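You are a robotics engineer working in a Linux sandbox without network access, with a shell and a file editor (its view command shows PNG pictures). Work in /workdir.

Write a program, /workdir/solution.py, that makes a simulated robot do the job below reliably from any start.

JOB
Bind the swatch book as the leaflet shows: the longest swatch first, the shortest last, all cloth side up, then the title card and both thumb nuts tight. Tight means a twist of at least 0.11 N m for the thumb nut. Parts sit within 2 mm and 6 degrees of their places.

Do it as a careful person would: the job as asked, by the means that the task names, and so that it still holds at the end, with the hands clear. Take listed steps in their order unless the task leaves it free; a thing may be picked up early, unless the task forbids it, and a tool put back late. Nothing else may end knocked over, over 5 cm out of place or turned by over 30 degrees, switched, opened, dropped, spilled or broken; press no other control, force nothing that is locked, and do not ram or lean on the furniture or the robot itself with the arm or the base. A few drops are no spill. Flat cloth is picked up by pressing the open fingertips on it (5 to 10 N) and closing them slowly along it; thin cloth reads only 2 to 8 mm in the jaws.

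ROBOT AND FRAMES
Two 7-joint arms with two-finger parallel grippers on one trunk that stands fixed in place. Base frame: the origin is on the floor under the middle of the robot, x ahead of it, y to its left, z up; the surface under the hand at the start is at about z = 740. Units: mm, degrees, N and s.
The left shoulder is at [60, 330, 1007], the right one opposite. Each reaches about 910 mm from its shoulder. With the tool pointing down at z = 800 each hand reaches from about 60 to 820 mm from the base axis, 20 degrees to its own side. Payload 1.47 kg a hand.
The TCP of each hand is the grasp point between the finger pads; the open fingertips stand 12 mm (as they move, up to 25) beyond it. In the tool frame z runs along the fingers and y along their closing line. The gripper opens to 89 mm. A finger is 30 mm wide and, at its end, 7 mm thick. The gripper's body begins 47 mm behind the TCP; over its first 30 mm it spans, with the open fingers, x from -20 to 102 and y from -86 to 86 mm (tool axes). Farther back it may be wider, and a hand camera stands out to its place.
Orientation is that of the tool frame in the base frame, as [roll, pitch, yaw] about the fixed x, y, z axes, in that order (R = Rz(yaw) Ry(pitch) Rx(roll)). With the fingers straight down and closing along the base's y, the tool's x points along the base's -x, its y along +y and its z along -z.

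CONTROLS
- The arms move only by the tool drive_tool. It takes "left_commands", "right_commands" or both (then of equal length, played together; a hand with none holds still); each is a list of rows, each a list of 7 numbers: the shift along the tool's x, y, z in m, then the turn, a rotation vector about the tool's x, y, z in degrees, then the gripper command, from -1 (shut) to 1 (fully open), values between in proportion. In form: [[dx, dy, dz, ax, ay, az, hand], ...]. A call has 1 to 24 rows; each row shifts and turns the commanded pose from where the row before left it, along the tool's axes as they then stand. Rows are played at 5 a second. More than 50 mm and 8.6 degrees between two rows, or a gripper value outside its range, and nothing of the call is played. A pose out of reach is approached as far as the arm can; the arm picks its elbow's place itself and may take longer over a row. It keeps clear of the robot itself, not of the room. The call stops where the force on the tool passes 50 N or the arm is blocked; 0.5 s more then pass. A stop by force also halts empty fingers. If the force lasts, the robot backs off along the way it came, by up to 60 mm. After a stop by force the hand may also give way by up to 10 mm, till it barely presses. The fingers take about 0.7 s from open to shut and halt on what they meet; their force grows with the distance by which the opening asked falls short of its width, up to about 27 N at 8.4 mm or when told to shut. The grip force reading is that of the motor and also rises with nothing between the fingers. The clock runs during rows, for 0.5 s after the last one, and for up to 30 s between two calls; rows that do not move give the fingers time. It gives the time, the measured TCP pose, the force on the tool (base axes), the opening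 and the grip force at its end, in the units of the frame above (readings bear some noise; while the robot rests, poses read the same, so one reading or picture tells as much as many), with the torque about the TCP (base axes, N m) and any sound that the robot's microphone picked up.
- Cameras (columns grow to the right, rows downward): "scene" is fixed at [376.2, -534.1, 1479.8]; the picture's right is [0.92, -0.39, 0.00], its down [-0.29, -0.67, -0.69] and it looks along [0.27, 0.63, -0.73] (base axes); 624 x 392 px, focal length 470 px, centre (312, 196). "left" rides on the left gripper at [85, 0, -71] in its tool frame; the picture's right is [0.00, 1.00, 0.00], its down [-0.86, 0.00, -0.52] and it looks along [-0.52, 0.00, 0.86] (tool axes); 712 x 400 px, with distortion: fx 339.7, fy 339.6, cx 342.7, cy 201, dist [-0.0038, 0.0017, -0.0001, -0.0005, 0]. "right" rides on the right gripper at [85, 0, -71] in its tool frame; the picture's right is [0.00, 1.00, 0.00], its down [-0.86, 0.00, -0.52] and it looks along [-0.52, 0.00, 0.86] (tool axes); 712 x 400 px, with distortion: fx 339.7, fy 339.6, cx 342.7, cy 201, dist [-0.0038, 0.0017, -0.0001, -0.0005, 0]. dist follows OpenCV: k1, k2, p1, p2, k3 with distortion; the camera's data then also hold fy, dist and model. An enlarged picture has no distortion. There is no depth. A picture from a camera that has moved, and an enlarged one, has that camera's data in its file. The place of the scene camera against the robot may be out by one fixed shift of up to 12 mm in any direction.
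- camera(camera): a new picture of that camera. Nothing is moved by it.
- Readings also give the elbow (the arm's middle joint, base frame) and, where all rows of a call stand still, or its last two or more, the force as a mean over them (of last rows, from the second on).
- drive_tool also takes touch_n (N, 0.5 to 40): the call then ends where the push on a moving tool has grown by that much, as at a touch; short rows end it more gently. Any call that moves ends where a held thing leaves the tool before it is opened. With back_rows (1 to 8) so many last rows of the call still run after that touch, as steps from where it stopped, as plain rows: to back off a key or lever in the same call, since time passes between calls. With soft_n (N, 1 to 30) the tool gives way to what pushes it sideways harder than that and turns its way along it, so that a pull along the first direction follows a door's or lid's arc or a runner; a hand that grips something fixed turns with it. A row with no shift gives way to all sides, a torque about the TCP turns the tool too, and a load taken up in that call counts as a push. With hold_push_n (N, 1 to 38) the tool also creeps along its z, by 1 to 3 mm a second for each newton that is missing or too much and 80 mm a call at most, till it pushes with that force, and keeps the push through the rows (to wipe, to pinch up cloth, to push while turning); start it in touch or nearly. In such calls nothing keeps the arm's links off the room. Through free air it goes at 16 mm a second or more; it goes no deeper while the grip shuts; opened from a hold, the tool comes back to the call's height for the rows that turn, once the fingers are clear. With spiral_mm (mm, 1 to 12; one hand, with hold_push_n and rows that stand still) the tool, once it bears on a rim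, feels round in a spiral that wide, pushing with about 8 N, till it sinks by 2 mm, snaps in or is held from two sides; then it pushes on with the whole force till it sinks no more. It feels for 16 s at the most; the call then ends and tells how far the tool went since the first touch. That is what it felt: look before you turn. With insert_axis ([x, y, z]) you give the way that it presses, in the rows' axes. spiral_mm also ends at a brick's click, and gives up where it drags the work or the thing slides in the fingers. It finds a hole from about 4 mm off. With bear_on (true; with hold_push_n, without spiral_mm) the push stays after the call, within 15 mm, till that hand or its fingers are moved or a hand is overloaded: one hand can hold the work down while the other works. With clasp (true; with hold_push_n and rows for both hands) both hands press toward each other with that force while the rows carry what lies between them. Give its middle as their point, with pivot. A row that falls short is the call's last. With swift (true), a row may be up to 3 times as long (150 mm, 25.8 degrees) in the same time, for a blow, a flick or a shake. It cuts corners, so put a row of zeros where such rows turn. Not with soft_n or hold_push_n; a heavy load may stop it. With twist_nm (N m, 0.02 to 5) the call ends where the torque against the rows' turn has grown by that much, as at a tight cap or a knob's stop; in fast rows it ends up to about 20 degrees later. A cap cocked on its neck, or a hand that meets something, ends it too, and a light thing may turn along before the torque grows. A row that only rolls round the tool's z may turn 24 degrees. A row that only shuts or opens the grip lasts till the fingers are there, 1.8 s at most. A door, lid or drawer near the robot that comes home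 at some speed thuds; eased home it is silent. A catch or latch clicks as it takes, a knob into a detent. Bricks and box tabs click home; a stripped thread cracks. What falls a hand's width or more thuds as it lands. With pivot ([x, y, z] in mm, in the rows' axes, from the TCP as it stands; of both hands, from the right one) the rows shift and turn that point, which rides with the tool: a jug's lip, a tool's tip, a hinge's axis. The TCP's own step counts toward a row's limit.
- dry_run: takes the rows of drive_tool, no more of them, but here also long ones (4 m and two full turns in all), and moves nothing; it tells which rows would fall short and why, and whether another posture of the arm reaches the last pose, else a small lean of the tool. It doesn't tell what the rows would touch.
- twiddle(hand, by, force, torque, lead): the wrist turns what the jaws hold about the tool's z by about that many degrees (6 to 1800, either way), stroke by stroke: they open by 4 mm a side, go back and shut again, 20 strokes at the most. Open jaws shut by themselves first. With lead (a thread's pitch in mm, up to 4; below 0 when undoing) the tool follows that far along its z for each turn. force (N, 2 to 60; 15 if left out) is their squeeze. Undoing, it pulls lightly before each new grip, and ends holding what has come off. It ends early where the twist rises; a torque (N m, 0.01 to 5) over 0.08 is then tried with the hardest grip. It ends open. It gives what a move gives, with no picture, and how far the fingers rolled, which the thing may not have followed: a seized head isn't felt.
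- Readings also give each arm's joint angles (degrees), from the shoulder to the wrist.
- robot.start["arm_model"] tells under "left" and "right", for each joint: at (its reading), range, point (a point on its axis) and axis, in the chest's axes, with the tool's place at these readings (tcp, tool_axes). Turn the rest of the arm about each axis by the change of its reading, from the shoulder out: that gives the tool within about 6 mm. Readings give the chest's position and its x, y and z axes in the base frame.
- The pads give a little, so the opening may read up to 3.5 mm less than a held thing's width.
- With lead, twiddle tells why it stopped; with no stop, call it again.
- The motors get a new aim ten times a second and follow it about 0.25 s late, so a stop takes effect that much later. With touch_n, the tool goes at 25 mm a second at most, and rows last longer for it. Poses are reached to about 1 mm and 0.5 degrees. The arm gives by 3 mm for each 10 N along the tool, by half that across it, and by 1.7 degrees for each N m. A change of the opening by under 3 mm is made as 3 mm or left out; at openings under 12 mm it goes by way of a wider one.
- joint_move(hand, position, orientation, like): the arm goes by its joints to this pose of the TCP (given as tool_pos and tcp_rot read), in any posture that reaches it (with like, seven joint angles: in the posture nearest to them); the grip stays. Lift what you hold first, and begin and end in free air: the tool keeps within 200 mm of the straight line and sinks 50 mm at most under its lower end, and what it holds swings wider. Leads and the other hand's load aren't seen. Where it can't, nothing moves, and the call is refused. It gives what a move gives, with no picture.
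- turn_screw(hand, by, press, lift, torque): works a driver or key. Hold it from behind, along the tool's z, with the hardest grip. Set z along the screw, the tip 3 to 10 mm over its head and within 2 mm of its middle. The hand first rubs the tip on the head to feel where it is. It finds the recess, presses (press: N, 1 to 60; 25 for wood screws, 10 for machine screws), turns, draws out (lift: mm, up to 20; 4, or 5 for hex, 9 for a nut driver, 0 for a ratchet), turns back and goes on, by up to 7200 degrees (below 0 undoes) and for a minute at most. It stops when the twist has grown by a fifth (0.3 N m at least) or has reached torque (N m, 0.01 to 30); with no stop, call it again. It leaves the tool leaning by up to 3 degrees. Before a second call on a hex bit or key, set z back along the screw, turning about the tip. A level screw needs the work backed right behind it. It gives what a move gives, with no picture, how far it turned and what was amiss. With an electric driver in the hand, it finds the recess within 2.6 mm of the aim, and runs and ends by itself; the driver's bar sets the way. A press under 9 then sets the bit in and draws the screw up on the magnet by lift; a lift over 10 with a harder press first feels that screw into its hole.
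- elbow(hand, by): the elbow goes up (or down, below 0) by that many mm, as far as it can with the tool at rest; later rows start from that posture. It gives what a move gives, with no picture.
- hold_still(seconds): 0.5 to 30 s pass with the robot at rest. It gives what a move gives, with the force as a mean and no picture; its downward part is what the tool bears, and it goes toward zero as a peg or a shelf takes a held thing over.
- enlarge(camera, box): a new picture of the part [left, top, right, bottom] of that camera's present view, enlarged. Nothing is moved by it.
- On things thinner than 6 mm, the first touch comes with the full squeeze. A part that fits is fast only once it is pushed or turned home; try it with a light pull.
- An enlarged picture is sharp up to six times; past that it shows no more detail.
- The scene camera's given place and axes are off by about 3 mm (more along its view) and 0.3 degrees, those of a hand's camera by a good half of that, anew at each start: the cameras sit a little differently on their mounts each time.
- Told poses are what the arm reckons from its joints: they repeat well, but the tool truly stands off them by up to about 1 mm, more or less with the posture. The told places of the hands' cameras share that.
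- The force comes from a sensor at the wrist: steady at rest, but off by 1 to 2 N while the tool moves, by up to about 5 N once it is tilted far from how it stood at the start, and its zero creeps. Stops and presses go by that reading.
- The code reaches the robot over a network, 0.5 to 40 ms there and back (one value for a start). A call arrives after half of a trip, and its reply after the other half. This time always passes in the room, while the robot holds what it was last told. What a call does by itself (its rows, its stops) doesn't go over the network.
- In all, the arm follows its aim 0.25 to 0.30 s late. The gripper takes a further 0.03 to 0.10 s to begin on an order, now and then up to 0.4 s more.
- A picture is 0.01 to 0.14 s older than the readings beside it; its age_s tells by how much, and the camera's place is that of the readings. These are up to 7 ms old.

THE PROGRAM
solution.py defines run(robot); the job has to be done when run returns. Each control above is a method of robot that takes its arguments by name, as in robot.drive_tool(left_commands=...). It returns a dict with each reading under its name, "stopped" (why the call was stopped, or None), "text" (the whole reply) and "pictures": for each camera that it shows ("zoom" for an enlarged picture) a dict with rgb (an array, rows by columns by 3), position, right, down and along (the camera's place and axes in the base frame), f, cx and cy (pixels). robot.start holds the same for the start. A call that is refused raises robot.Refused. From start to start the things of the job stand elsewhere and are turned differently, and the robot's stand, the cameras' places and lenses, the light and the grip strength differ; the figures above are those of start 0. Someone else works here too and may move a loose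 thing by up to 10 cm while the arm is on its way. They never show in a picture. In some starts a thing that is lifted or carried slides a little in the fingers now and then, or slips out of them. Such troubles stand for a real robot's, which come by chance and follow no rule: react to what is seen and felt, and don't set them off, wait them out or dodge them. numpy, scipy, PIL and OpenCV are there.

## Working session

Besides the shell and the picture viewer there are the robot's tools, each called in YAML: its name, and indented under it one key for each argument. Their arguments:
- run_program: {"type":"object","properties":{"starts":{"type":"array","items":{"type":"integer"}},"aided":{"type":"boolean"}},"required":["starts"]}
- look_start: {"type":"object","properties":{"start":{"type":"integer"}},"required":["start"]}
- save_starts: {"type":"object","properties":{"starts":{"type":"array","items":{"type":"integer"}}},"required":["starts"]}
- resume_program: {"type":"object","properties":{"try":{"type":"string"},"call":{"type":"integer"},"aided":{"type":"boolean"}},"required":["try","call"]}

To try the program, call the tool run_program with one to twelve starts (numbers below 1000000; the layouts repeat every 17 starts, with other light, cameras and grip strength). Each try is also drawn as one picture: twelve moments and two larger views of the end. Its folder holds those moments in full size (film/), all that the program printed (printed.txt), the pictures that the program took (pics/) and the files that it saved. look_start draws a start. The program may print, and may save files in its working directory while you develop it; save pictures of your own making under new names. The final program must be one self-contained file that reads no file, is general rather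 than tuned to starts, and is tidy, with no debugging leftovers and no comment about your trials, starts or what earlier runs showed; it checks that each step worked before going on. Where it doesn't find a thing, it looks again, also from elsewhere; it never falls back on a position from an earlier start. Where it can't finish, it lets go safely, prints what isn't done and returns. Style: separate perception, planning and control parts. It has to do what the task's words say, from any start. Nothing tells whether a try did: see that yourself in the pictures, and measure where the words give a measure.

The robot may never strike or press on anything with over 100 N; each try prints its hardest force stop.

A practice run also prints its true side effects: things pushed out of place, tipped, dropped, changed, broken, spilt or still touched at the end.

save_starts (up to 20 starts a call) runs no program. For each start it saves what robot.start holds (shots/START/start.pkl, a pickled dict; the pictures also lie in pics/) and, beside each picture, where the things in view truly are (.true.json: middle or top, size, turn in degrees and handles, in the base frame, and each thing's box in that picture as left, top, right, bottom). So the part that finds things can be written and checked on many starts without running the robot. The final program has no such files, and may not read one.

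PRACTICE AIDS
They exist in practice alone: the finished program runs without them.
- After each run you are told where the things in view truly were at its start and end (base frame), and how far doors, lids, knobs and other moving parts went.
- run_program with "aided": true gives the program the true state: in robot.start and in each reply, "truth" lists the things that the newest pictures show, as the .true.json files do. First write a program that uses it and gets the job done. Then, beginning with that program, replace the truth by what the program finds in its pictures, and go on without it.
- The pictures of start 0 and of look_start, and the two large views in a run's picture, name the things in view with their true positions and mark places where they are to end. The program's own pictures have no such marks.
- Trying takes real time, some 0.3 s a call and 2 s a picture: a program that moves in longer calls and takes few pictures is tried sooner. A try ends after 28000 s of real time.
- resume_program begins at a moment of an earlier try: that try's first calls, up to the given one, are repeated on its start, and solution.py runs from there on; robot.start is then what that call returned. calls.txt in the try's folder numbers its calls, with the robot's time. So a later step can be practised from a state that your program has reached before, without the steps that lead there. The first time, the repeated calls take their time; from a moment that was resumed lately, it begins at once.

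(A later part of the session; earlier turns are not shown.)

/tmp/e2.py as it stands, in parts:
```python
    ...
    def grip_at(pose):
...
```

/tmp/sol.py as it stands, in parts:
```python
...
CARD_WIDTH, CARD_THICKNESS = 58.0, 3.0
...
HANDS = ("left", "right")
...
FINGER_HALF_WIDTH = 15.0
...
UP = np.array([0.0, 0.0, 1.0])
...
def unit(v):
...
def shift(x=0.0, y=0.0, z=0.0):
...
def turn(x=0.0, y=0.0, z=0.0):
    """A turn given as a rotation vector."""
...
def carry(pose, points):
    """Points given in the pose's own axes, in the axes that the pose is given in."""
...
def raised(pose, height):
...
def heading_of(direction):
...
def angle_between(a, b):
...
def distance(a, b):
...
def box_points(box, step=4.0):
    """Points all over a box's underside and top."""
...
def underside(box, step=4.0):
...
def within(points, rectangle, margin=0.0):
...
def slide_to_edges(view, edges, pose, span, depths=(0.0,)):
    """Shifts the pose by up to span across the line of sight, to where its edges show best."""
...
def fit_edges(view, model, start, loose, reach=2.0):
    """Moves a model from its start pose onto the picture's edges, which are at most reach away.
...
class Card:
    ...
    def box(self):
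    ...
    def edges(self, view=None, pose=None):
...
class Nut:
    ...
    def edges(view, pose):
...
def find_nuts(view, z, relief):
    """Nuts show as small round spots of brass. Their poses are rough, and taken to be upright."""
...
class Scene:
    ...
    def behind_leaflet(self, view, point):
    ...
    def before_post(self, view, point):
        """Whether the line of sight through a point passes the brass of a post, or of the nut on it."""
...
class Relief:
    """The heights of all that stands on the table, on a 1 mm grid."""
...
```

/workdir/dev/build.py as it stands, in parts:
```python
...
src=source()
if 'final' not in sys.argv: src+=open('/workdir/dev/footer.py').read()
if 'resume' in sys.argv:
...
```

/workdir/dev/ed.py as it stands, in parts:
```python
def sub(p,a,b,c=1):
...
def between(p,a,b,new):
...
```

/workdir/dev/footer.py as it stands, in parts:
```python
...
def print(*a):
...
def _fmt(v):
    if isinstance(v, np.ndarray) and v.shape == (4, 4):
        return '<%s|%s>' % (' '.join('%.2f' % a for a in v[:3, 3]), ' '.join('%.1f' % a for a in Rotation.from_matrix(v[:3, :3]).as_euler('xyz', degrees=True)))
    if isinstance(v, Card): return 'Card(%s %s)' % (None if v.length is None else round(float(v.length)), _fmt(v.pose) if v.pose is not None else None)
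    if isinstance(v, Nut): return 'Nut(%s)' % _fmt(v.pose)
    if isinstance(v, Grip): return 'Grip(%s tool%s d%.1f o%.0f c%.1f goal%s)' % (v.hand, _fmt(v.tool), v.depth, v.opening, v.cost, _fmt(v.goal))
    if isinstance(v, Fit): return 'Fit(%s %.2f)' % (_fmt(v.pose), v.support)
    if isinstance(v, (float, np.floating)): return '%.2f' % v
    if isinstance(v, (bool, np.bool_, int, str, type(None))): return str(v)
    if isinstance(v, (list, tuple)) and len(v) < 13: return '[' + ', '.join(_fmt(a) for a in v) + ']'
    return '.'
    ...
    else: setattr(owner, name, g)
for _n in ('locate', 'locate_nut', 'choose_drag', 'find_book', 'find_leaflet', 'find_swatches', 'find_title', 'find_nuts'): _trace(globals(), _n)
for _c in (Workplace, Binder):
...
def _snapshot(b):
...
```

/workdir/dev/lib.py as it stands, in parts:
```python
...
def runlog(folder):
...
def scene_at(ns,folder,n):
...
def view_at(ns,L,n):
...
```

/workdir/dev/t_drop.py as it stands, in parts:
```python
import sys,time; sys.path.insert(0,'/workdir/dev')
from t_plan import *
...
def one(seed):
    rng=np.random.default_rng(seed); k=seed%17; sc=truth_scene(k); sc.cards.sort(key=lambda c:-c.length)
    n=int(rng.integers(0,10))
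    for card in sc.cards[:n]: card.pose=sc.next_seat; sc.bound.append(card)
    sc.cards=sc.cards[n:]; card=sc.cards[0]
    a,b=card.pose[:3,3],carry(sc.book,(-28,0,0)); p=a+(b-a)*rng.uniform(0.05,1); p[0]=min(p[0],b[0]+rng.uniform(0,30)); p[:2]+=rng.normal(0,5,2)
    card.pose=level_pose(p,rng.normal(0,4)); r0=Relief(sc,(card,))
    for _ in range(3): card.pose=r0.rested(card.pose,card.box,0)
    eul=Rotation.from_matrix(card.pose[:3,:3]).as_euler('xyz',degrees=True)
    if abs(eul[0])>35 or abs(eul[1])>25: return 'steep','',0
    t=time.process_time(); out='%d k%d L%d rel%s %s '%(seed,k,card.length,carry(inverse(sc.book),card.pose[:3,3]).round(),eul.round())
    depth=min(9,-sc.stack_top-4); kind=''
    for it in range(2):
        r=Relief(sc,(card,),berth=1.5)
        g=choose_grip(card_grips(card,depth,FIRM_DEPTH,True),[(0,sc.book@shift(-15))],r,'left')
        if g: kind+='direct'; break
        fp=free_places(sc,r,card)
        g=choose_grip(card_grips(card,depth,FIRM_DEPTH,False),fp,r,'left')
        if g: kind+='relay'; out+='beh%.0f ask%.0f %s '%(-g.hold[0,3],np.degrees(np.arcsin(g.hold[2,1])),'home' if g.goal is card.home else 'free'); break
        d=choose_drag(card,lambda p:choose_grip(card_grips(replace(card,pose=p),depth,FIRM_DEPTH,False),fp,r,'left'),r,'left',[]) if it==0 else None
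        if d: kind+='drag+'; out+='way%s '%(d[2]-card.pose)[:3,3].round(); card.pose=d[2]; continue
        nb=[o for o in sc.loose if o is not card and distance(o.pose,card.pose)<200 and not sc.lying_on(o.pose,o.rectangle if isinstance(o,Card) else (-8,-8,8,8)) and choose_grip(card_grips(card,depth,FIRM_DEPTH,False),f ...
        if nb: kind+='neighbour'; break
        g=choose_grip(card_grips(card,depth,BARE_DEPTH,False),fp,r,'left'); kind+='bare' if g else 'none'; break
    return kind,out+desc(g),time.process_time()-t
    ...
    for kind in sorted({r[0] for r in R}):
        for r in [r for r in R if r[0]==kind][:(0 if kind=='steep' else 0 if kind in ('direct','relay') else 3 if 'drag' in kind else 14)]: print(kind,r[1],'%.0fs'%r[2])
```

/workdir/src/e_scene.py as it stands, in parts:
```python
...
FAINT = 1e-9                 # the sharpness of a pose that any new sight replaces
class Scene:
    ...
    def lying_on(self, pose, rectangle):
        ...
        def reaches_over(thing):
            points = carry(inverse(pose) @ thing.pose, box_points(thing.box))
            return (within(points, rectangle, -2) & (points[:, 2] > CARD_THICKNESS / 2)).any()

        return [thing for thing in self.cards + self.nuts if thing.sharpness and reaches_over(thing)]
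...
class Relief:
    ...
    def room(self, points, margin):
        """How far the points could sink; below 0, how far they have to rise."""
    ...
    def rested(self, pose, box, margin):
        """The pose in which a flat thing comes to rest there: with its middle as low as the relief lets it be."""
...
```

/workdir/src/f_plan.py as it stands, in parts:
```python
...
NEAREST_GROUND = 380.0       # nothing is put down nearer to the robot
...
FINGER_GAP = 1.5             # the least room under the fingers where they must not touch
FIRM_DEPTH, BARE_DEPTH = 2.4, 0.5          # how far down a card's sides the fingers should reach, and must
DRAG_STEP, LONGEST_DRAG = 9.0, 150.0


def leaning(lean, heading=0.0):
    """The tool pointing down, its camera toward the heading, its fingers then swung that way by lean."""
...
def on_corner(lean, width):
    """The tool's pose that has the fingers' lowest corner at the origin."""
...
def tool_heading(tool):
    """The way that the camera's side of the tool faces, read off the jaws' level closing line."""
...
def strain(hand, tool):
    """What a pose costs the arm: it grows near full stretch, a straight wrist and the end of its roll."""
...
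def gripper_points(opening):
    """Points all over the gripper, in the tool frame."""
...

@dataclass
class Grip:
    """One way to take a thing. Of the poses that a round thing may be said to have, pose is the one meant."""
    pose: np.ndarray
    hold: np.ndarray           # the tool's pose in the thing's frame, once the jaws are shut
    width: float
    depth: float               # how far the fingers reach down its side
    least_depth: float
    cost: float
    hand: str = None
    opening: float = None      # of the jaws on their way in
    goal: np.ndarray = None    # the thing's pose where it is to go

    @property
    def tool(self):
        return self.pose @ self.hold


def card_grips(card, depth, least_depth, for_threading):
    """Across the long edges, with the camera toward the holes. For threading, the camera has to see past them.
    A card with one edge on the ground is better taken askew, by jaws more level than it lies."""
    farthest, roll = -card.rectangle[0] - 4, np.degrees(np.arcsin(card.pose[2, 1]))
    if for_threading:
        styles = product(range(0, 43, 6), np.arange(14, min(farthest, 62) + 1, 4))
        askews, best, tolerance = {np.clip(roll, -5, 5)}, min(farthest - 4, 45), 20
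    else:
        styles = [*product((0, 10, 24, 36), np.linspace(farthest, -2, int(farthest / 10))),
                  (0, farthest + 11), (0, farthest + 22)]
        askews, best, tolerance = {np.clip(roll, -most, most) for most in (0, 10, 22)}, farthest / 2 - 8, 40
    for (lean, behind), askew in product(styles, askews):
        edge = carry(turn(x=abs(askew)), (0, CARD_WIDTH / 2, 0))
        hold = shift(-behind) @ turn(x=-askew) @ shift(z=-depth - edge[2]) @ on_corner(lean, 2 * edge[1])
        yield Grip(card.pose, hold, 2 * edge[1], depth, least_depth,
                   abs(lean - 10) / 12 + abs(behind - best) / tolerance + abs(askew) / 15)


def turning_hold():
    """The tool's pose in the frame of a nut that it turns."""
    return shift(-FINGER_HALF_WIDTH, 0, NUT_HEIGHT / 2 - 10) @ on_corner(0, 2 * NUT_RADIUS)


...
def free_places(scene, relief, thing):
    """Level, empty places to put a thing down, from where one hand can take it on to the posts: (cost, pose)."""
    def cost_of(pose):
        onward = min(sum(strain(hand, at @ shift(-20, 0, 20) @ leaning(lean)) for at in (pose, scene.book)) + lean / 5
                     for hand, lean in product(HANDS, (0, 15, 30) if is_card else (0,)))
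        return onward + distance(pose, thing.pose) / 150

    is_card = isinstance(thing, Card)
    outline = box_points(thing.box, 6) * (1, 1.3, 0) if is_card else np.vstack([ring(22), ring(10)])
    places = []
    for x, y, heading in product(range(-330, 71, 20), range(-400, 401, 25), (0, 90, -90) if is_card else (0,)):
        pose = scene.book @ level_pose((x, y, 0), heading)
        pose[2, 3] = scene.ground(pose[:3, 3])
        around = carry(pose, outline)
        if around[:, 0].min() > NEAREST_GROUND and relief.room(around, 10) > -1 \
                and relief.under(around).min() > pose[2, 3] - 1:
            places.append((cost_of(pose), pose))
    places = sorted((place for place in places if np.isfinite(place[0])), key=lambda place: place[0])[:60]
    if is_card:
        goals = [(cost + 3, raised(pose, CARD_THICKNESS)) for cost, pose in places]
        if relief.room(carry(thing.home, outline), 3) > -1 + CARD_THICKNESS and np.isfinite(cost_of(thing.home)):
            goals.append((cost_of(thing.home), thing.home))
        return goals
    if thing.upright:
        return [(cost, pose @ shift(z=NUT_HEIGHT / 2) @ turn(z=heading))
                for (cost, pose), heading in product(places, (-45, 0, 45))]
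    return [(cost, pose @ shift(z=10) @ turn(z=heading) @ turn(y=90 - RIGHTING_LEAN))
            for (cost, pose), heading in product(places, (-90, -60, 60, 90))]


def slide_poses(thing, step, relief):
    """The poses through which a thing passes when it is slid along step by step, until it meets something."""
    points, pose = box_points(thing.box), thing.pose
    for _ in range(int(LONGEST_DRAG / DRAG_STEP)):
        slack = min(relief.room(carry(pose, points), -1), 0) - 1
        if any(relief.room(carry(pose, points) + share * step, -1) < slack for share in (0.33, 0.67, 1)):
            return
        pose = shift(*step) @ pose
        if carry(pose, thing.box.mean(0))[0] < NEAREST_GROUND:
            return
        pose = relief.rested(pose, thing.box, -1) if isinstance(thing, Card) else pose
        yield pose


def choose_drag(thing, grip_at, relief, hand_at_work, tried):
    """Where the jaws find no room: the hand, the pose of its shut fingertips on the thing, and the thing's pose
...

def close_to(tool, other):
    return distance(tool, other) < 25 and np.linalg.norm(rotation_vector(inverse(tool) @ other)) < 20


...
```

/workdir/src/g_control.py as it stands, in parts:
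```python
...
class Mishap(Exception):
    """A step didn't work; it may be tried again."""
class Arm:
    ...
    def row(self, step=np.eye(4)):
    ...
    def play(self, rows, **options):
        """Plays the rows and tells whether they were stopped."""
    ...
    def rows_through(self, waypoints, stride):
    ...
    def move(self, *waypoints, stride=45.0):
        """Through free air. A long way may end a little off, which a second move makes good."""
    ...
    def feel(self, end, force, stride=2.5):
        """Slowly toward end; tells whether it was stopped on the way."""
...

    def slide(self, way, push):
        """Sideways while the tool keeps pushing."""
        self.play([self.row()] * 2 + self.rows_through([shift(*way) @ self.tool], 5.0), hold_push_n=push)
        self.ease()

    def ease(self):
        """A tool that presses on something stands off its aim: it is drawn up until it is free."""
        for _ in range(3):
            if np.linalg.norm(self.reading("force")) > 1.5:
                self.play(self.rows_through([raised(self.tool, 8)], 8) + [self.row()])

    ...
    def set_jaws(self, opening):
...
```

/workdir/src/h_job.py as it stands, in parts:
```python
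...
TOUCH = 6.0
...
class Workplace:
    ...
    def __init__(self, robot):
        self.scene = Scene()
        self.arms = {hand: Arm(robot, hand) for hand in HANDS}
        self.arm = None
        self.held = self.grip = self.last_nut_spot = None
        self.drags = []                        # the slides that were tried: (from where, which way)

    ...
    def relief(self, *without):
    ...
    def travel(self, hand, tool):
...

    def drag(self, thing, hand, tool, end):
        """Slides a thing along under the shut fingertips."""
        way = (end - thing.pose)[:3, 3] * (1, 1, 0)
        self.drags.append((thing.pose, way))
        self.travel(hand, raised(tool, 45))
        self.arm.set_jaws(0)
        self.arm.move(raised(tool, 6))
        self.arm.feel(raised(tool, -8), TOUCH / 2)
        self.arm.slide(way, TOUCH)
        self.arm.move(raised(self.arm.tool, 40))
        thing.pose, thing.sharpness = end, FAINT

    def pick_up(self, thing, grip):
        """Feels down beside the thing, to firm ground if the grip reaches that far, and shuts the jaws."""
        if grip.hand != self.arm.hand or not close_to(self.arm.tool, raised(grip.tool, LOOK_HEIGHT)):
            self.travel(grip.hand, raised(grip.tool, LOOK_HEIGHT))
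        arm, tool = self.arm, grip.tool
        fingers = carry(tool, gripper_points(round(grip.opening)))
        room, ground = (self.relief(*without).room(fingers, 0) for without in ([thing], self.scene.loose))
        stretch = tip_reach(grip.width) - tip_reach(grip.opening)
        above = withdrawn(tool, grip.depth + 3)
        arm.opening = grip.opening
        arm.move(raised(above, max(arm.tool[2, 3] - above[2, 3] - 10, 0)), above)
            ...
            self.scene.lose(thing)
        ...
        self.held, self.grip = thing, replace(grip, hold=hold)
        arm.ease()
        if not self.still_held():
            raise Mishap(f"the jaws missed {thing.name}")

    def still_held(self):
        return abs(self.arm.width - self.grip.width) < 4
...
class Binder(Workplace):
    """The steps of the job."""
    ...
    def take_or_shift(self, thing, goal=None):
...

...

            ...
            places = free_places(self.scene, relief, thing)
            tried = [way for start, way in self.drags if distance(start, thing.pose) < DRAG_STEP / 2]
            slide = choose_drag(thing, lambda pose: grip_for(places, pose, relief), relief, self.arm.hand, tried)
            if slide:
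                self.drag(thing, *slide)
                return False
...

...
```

View /workdir/pics/m.png

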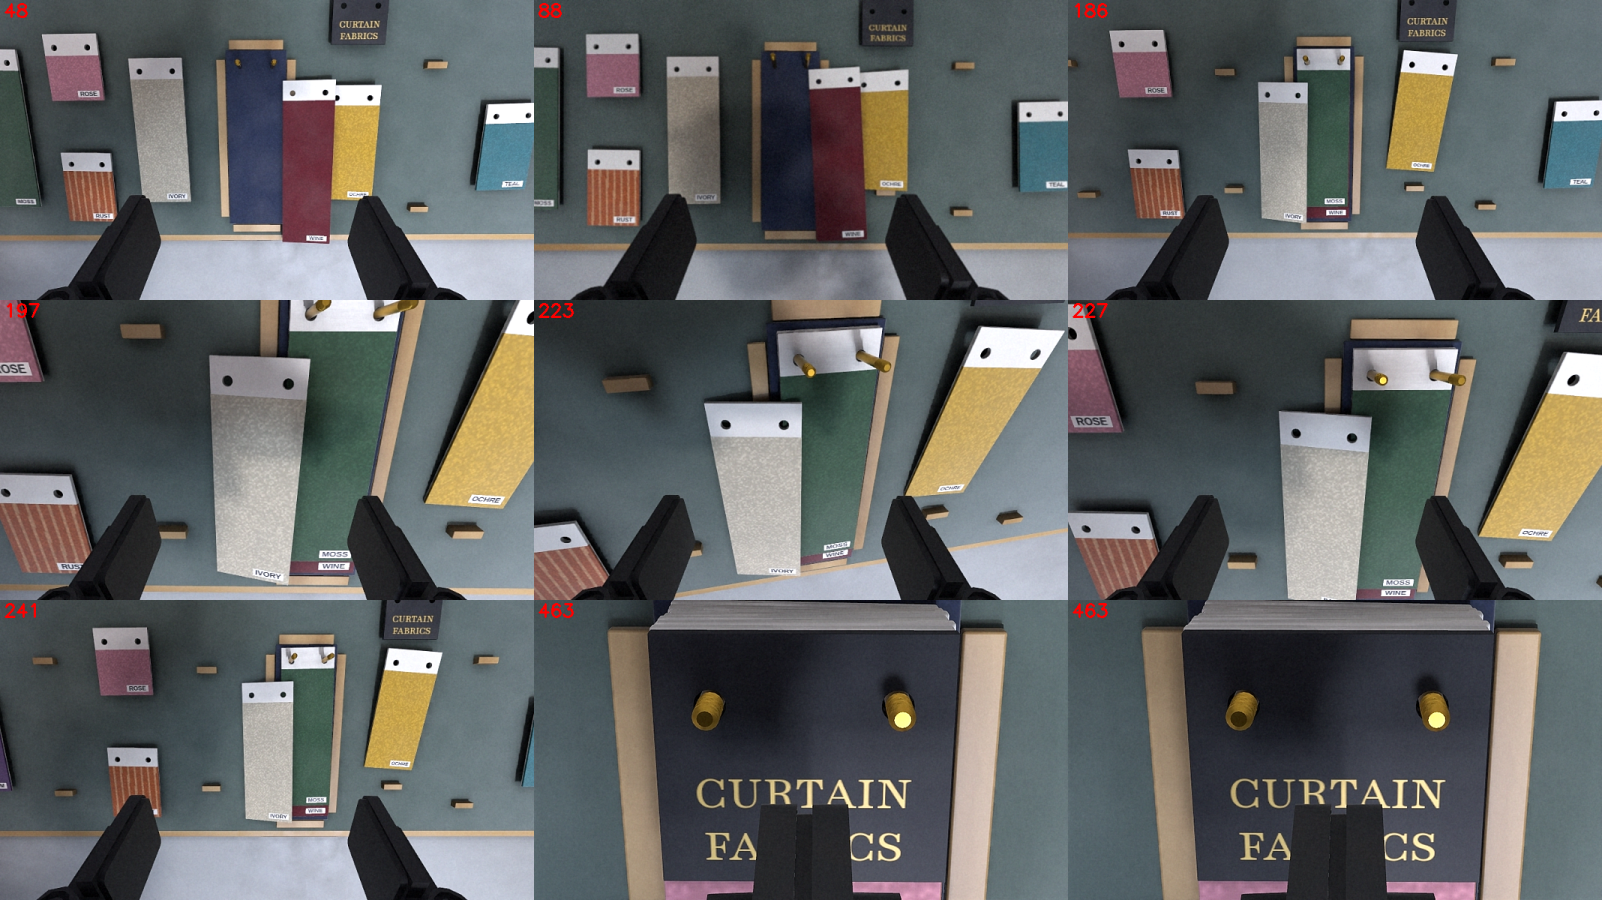

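```bash
cd /workdir && cat > /tmp/e5.py <<'E'
import sys; sys.path.insert(0,'/workdir/dev')
from ed import *
between('f_plan.py','def slide_poses(','def close_to','''@dataclass
class Slide:
    """One way to slide a thing along: by pushing its side with the fingertips, or else by pressing on it."""
    tool: np.ndarray           # the pose toward which the tool feels down
    opening: float
    way: np.ndarray            # of the tool
    presses: bool
    cost: float
    hand: str = None
    end: np.ndarray = None     # the thing's pose afterwards


def slide_poses(thing, step, relief):
    """The poses through which a thing passes when it is slid along step by step, until it meets something."""
    points, pose = box_points(thing.box), thing.pose
    for _ in range(int(LONGEST_SLIDE / SLIDE_STEP)):
        slack = min(relief.room(carry(pose, points), -1), 0) - 1
        blocked = any(relief.room(carry(pose, points) + share * step, -1) < slack for share in (0.33, 0.67, 1))
        pose = shift(*step) @ pose
        if blocked or carry(pose, thing.box.mean(0))[0] < NEAREST_GROUND:
            return
        pose = relief.rested(pose, thing.box, -1) if isinstance(thing, Card) else pose
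        yield pose


def pushes(thing, end, relief):
    """The fingertips go down behind the thing, as deep as they find room on all their way."""
    way = (end - thing.pose)[:3, 3] * (1, 1, 0)
    ahead, aside = unit(way), np.cross(UP, unit(way))
    points, middle = box_points(thing.box, 2), carry(thing.pose, thing.box.mean(0))
    along, across = (carry(thing.pose, points) - middle) @ ahead, (carry(thing.pose, points) - middle) @ aside
    for offset, opening, lean, quarter in product((0, 7, -7, 14, -14), (14, 0), (0, 15, 30), range(4)):
        contact = points[(along < along.min() + 3) & (abs(across - offset) < 4)]
        posture = leaning(lean, heading_of(ahead) + 90 * quarter)
        gripper = carry(posture, gripper_points(opening))
        tips = gripper[gripper[:, 2] < gripper[:, 2].min() + 10]
        if not len(contact) or (lean and quarter != 2):
            continue
        top = min(carry(pose, contact)[:, 2].max() for pose in (thing.pose, end))
        place = middle + offset * aside + (along.min() - PUSH_GAP - (tips @ ahead).max()) * ahead
        place[2] = top - PUSH_DEPTH - tips[:, 2].min()
        run = way + PUSH_GAP * ahead
        rooms = [relief.room(gripper + place + share * run, 2) for share in np.linspace(0, 1, 16)]
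        sink = min(rooms[0] if min(rooms) > rooms[0] - 0.5 else min(rooms) - FINGER_GAP, 0)
        if PUSH_DEPTH + sink >= FIRM_DEPTH:
            tool = shift(*place + (sink - 1.5 * (sink == rooms[0])) * UP) @ posture
            yield Slide(tool, opening, run, False, abs(offset) / 5 + (opening == 0) + lean / 15 - sink / 3)


def presses(thing, end, relief):
    """The shut fingertips on its middle take along a thing that lies flat, but not surely."""
    top = carry(thing.pose, thing.box.mean(0)) + UP * np.ptp(thing.box[:, 2]) / 2
    for lean, heading in product((0, 15, 30), (0, -45, 45)) if thing.pose[2, 2] > 0.99 else ():
        tool = shift(*top) @ turn(z=heading) @ on_corner(lean, 0) @ shift(-FINGER_HALF_WIDTH * (lean == 0))
        if relief.room(carry(tool, gripper_points(0)), 2) > -2:
            yield Slide(raised(tool, -PUSH_DEPTH), 0, (end - thing.pose)[:3, 3] * (1, 1, 0), True, 25 + lean / 15)


def choose_slide(thing, grip_at, relief, hand_at_work, tried):
    """Where the jaws find no room: the cheapest slide to a pose at which grip_at(pose) finds a grip; None if
    there is none. The ways in tried have failed."""
    best = Slide(None, 0, None, False, np.inf)
    for twelfth in sorted(range(12), key=lambda twelfth: twelfth % 3):
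        step = carry(turn(z=heading_of(thing.pose[:3, 0]) + 30 * twelfth), (SLIDE_STEP, 0, 0))
        kinds = (presses,) if twelfth % 3 and isinstance(thing, Card) else (pushes, presses)
        if any(angle_between(step, way) < 20 for way in tried) or (best.cost < 25 and pushes not in kinds):
            continue
        had_grip = False
        for count, end in enumerate(slide_poses(thing, step, relief)):
            if count / 2 >= best.cost:
                break
            grip = grip_at(end)
            for kind, hand in product(kinds if grip else (), HANDS):
                for slide in kind(thing, end, relief):
                    cost = (slide.cost + count / 2 + grip.cost / 3 + 3 * (not had_grip) + (hand != hand_at_work)
                            + max(strain(hand, tool) for tool in (slide.tool, shift(*slide.way) @ slide.tool)))
                    best = replace(slide, cost=cost, hand=hand, end=end) if cost < best.cost else best
            had_grip = bool(grip)
    return best if best.hand else None


''')
sub('f_plan.py','DRAG_STEP, LONGEST_DRAG = 9.0, 150.0\n','''SLIDE_STEP, LONGEST_SLIDE = 9.0, 150.0
PUSH_GAP, PUSH_DEPTH = 5.0, 7.0            # how far behind a thing the fingertips go down, and how far under its top
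''')
sub('f_plan.py','''    outline = box_points(thing.box, 6) * (1, 1.3, 0) if is_card''','''    outline = underside(thing.box, 6) * (1, 1.3, 0) if is_card''')
sub('f_plan.py','range(-400, 401, 25)','range(-550, 551, 25)')
sub('f_plan.py','''        if relief.room(carry(thing.home, outline), 3) > -1 + CARD_THICKNESS and np.isfinite(cost_of(thing.home)):
            goals.append((cost_of(thing.home), thing.home))
''','''        if relief.room(carry(thing.home, underside(thing.box)), 1) > -1 and np.isfinite(cost_of(thing.home)):
            goals.append((cost_of(thing.home), thing.home))
''')
between('g_control.py','    def slide(self','    def ease(','''    def drag(self, way, push):
        """Sideways while the tool keeps pushing."""
        self.play([self.row()] * 2 + self.rows_through([shift(*way) @ self.tool], 5.0), hold_push_n=push)

''')
between('h_job.py','    def drag(self','    def pick_up(','''    def slide(self, thing, slide):
        self.slides.append((thing.pose, slide.way))
        self.travel(slide.hand, raised(slide.tool, 50))
        arm = self.arm
        arm.set_jaws(slide.opening)
        arm.move(raised(slide.tool, 2 * PUSH_DEPTH))
        arm.feel(slide.tool, TOUCH / 2, 1.5)
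        if slide.presses:
            arm.drag(slide.way, TOUCH)
        else:
            arm.feel(shift(*slide.way) @ arm.tool, TOUCH, 5.0)
            arm.feel(shift(*-2 * unit(slide.way)) @ arm.tool, TOUCH)
        arm.ease()
        arm.move(raised(arm.tool, 40))
        thing.pose, thing.sharpness = slide.end, FAINT

''')
sub('h_job.py','self.drags = []                        # the slides that were tried: (from where, which way)','self.slides = []                       # those that were tried: (from where, which way)')
sub('h_job.py','in self.drags if distance(start, thing.pose) < DRAG_STEP / 2]','in self.slides if distance(start, thing.pose) < SLIDE_STEP / 2]')
sub('h_job.py','slide = choose_drag(','slide = choose_slide(')
sub('h_job.py','self.drag(thing, *slide)','self.slide(thing, slide)')
sub('h_job.py','''        arm.ease()
        if not self.still_held():
            raise Mishap(f"the jaws missed {thing.name}")
''','''        if not self.still_held():
            raise Mishap(f"the jaws missed {thing.name}")
        arm.ease()
''')
sub('e_scene.py','''            return (within(points, rectangle, -2) & (points[:, 2] > CARD_THICKNESS / 2)).any()
''','''            heights = points[within(points, rectangle, -2), 2]
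            return len(heights) and heights.mean() > 0
''')
E
python /tmp/e5.py && sed -i "s/'choose_drag'/'choose_slide'/; s/'drag'/'slide'/; s/b.drags/b.slides/" dev/footer.py && python - <<'E'
s=open('/workdir/dev/footer.py').read()
s=s.replace("    if isinstance(v, Fit):","    if isinstance(v, Slide): return 'Slide(%s %s o%.0f way%s c%.1f %s)' % (v.hand, 'press' if v.presses else 'push', v.opening, v.way.round(), v.cost, _fmt(v.tool))\n    if isinstance(v, Fit):")
s+='''_tos = Binder.take_or_shift
def _ts(s, *a): _snapshot(s); return _tos(s, *a)
Binder.take_or_shift = _ts
'''
open('/workdir/dev/footer.py','w').write(s)
s=open('/workdir/dev/t_drop.py').read()
s=s.replace("choose_drag","choose_slide").replace("kind+='drag+'; out+='way%s '%(d[2]-card.pose)[:3,3].round(); card.pose=d[2]","kind+='press+' if d.presses else 'push+'; out+='way%s o%.0f c%.0f h%.0f '%(d.way.round(),d.opening,d.cost,tool_heading(d.tool)); card.pose=d.end")
s=s.replace("3 if 'drag' in kind else 14","8 if 'push' in kind else 14")
open('/workdir/dev/t_drop.py','w').write(s)
E
time OMP_NUM_THREADS=1 timeout 570 python dev/t_drop.py 200
```

```text
Counter({'direct': 111, 'relay': 43, 'push+direct': 18, 'push+relay': 14, 'steep': 9, 'press+direct': 3, 'none': 2})
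max time 31.686118428999976 3.162812406084999
none 87 k2 L102 rel[-26. -63. -35.] [ 6.  0. -2.] -- 6s
none 138 k2 L102 rel[-39. -66. -35.] [ 5. -0.  4.] -- 6s
press+direct 4 k4 L86 rel[-63.  85. -38.] [ 0.  0. -0.] way[ 0. 18.  0.] o0 c28 h0 l0/d3.0/o14/c6.9 7s
press+direct 70 k2 L102 rel[-37. -69. -32.] [-3. -0. -6.] way[ 11. -25.   0.] o0 c28 h0 l6/d7.3/o10/c4.3 23s
press+direct 192 k5 L70 rel[-35.  84. -38.] [0. 0. 2.] way[-1. 18.  0.] o0 c28 h0 l0/d3.0/o14/c6.9 7s
push+direct 18 k1 L70 rel[-25.  64. -35.] [-6.  0.  4.] way[86.  5. -0.] o0 c7 h3 l8/d5.7/o14/c6.3 12s
push+direct 32 k15 L70 rel[-13.  78. -34.] [ 9.  0. -7.] way[68. -8. -0.] o14 c6 h-7 l1/d4.7/o8/c7.5 13s
push+direct 35 k1 L182 rel[ -7. 157. -28.] [0. 0. 0.] way[-32.  -0.   0.] o0 c4 h0 l0/d3.0/o14/c6.9 18s
push+direct 45 k11 L52 rel[ -1. -52. -23.] [34.  0.  1.] way[68.  3. -0.] o14 c7 h-87 l8/d6.0/o14/c2.2 9s
push+direct 50 k16 L86 rel[-48.  42. -22.] [-35.  -0.  -1.] way[-51.   2.   0.] o0 c7 h-2 r29/d3.2/o14/c19.1 15s
push+direct 53 k2 L86 rel[-55.  49. -25.] [-29.   0.   2.] way[-51.  -1.   0.] o14 c6 h1 r34/d2.7/o6/c28.7 20s
push+direct 58 k7 L118 rel[-37.  41. -25.] [-26.  -1.  -1.] way[-87.   2.   0.] o0 c9 h-1 r33/d2.7/o8/c27.1 15s
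push+direct 62 k11 L134 rel[-32. -32. -24.] [30.  1. -1.] way[-78.  -1.   0.] o0 c8 h0 l9/d3.9/o14/c11.5 16s
push+relay 5 k5 L102 rel[-31. -48. -26.] [25. -0.  0.] way[-96.  -1.   0.] o14 c8 h1 beh48 ask0 home r20/d5.6/o14/c11.2 20s
push+relay 9 k9 L134 rel[-29. -69. -36.] [ 6.  0. -2.] way[-95.   3.   0.] o0 c9 h-2 beh123 ask0 home l6/d9.0/o14/c4.5 16s
push+relay 29 k12 L52 rel[-13. -53. -23.] [33.  0. -1.] way[68.  2. -0.] o14 c8 h2 beh16 ask4 free l6/d7.0/o14/c6.7 11s
push+relay 39 k5 L52 rel[-28. -56. -24.] [32.  0.  1.] way[-78.  -1.  -0.] o14 c10 h1 beh4 ask0 home l25/d3.4/o14/c12.2 10s
push+relay 99 k14 L52 rel[ -9. -56. -24.] [32.  0.  7.] way[67. 12. -0.] o14 c9 h10 beh16 ask4 free l6/d7.0/o14/c7.8 7s
push+relay 109 k7 L118 rel[-37.  62. -32.] [-12.   0.   2.] way[-95.  -3.  -0.] o0 c8 h2 beh107 ask0 home l6/d9.0/o10/c6.5 21s
push+relay 121 k2 L166 rel[-18.  81. -34.] [ 9. -0.  2.] way[41.  2. -0.] o14 c5 h2 beh-17 ask10 home l0/d2.9/o14/c9.5 17s
push+relay 125 k6 L134 rel[-33. -58. -30.] [17.  0. -2.] way[-86.   3.  -0.] o14 c5 h-2 beh123 ask10 home l6/d9.0/o14/c4.3 15s
real	6m10.075s
user	10m35.892s
sys	0m0.758s
```

```bash
cd /workdir && grep -c "def choose_slide" src/f_plan.py && cat > /tmp/d.py <<'E'
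import sys; sys.path.insert(0,'/workdir/dev')
from t_plan import *
def best_support(view,spot):
    fits=[]
    for i,posture in enumerate([np.eye(4)] + [turn(z=h) @ turn(y=90) for h in range(0, 180, 20)]):
        guess=shift(*spot)@posture; start=slide_to_edges(view,Nut.edges(view,guess),guess,4)
        fits.append(fit_edges(view,Nut.edges,start,(3,3,1,1,1,1) if i==0 else (1,3,3,12,1,1)).support)
    return fits[0],max(fits[1:])
for f,lo,hi in (('022_start5',40,70),('022_start13',30,100),('019_start0',255,330)):
    L=runlog(f); sc=scene_at(globals(),f,40); out=[]
    for n in sorted(L):
        if L[n]['picture']['f']>400 or not lo<n<hi: continue
        v=view_at(globals(),L,n)
        for nut in find_nuts(v,756,Relief(sc,sc.nuts,False)):
            p=nut.pose[:3,3]
            if sc.behind_leaflet(v,p): continue
            s=np.sqrt(nut.sharpness*((v.eye-p)@(v.eye-p))/(v.eye-p)[2])
            out.append('%d(%.0f,%.0f)%s s%.2f u%.2f l%.2f |'%(n,p[0],p[1],'P' if sc.before_post(v,p) else '',s,*best_support(v,p)))
    print(f,' '.join(out[:45]))
L=runlog('022_start5'); print(best_support(view_at(globals(),L,67),np.array([665.9,253.1,759.8])))
E
python /tmp/d.py; grep -h "= locate_nut" runs/0[12][0-9]_*/log.txt | wc -l
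```

```text
1
022_start5 50(450,166) s0.91 u0.92 l0.77 | 50(661,254)P s0.46 u0.51 l0.67 | 63(666,-20) s0.59 u0.59 l0.83 | 63(450,166) s0.53 u0.53 l0.74 | 65(449,166) s0.94 u0.92 l0.80 |
022_start13 38(532,52) s0.48 u0.48 l0.57 | 48(523,88) s0.46 u0.48 l0.62 | 50(523,87) s0.45 u0.45 l0.62 | 75(520,88) s0.45 u0.44 l0.50 | 88(534,94) s0.47 u0.45 l0.73 | 94(659,214)P s0.45 u0.41 l0.54 |
019_start0 261(750,-121) s0.82 u0.81 l0.72 | 261(681,59) s0.79 u0.79 l0.60 | 264(690,45) s0.59 u0.59 l0.71 | 264(750,-123) s0.85 u0.83 l0.60 | 274(684,53) s0.54 u0.47 l0.50 | 274(644,-41) s0.88 u0.94 l0.65 | 293(683,50) s0.47 u0.50 l0.58 | 305(632,39) s0.54 u0.57 l0.60 | 315(635,40) s0.56 u0.53 l0.65 |
(np.float64(0.375), np.float64(0.5625))
44
```

```bash
cd /workdir && wc -l src/*.py && ls && ls dev && cat dev/build.py
```

```text
  166 src/a_head.py
  198 src/b_fit.py
  158 src/c_models.py
  161 src/d_find.py
  220 src/e_scene.py
  333 src/f_plan.py
  138 src/g_control.py
  508 src/h_job.py
 1882 total
dev
pics
runs
shots
solution.py
src
start0
base.py
build.py
e1.py
e2.py
e3.py
e4.py
ed.py
footer.py
kin.py
lg.sh
lib.py
lq.sh
ls.sh
mount_world.pkl
pics.py
sheet.py
t_book.py
t_bundle.py
t_cal.py
t_close.py
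t_col.py
t_drop.py
t_find.py
t_fing2.py
t_fing3.py
t_finger.py
t_len.py
t_loc.py
t_nut.py
t_plan.py
t_post.py
t_scene.py
t_title.py
x_drop.py
x_grip.py
x_grip2.py
import sys,pickle,base64,zlib; sys.path.insert(0,'/workdir/dev')
from lib import source
src=source()
if 'final' not in sys.argv: src+=open('/workdir/dev/footer.py').read()
if 'resume' in sys.argv:
    i=sys.argv.index('resume'); f,n=sys.argv[i+1],int(sys.argv[i+2]); S=pickle.load(open(f'/workdir/runs/{f}/states.pkl','rb'))
    n=max(k for k in S if k<=n); print('resume from call',n,'of',sorted(S))
    src+='\nimport base64,zlib\n_ST=_pk.loads(zlib.decompress(base64.b64decode(%r)))\n'%base64.b64encode(zlib.compress(pickle.dumps(S[n])))
    src+='Workplace.__init__=lambda s,robot:_restore(s,robot,_ST,%d)\nWorkplace.prepare=Workplace.survey=lambda s:None\n'%n
for a in sys.argv[1:]:
    if a.endswith('.py'): src+='\n'+open(a).read()
compile(src,'solution.py','exec')
open('/workdir/solution.py','w').write(src); print(len(src.split('\n')),'lines')
```

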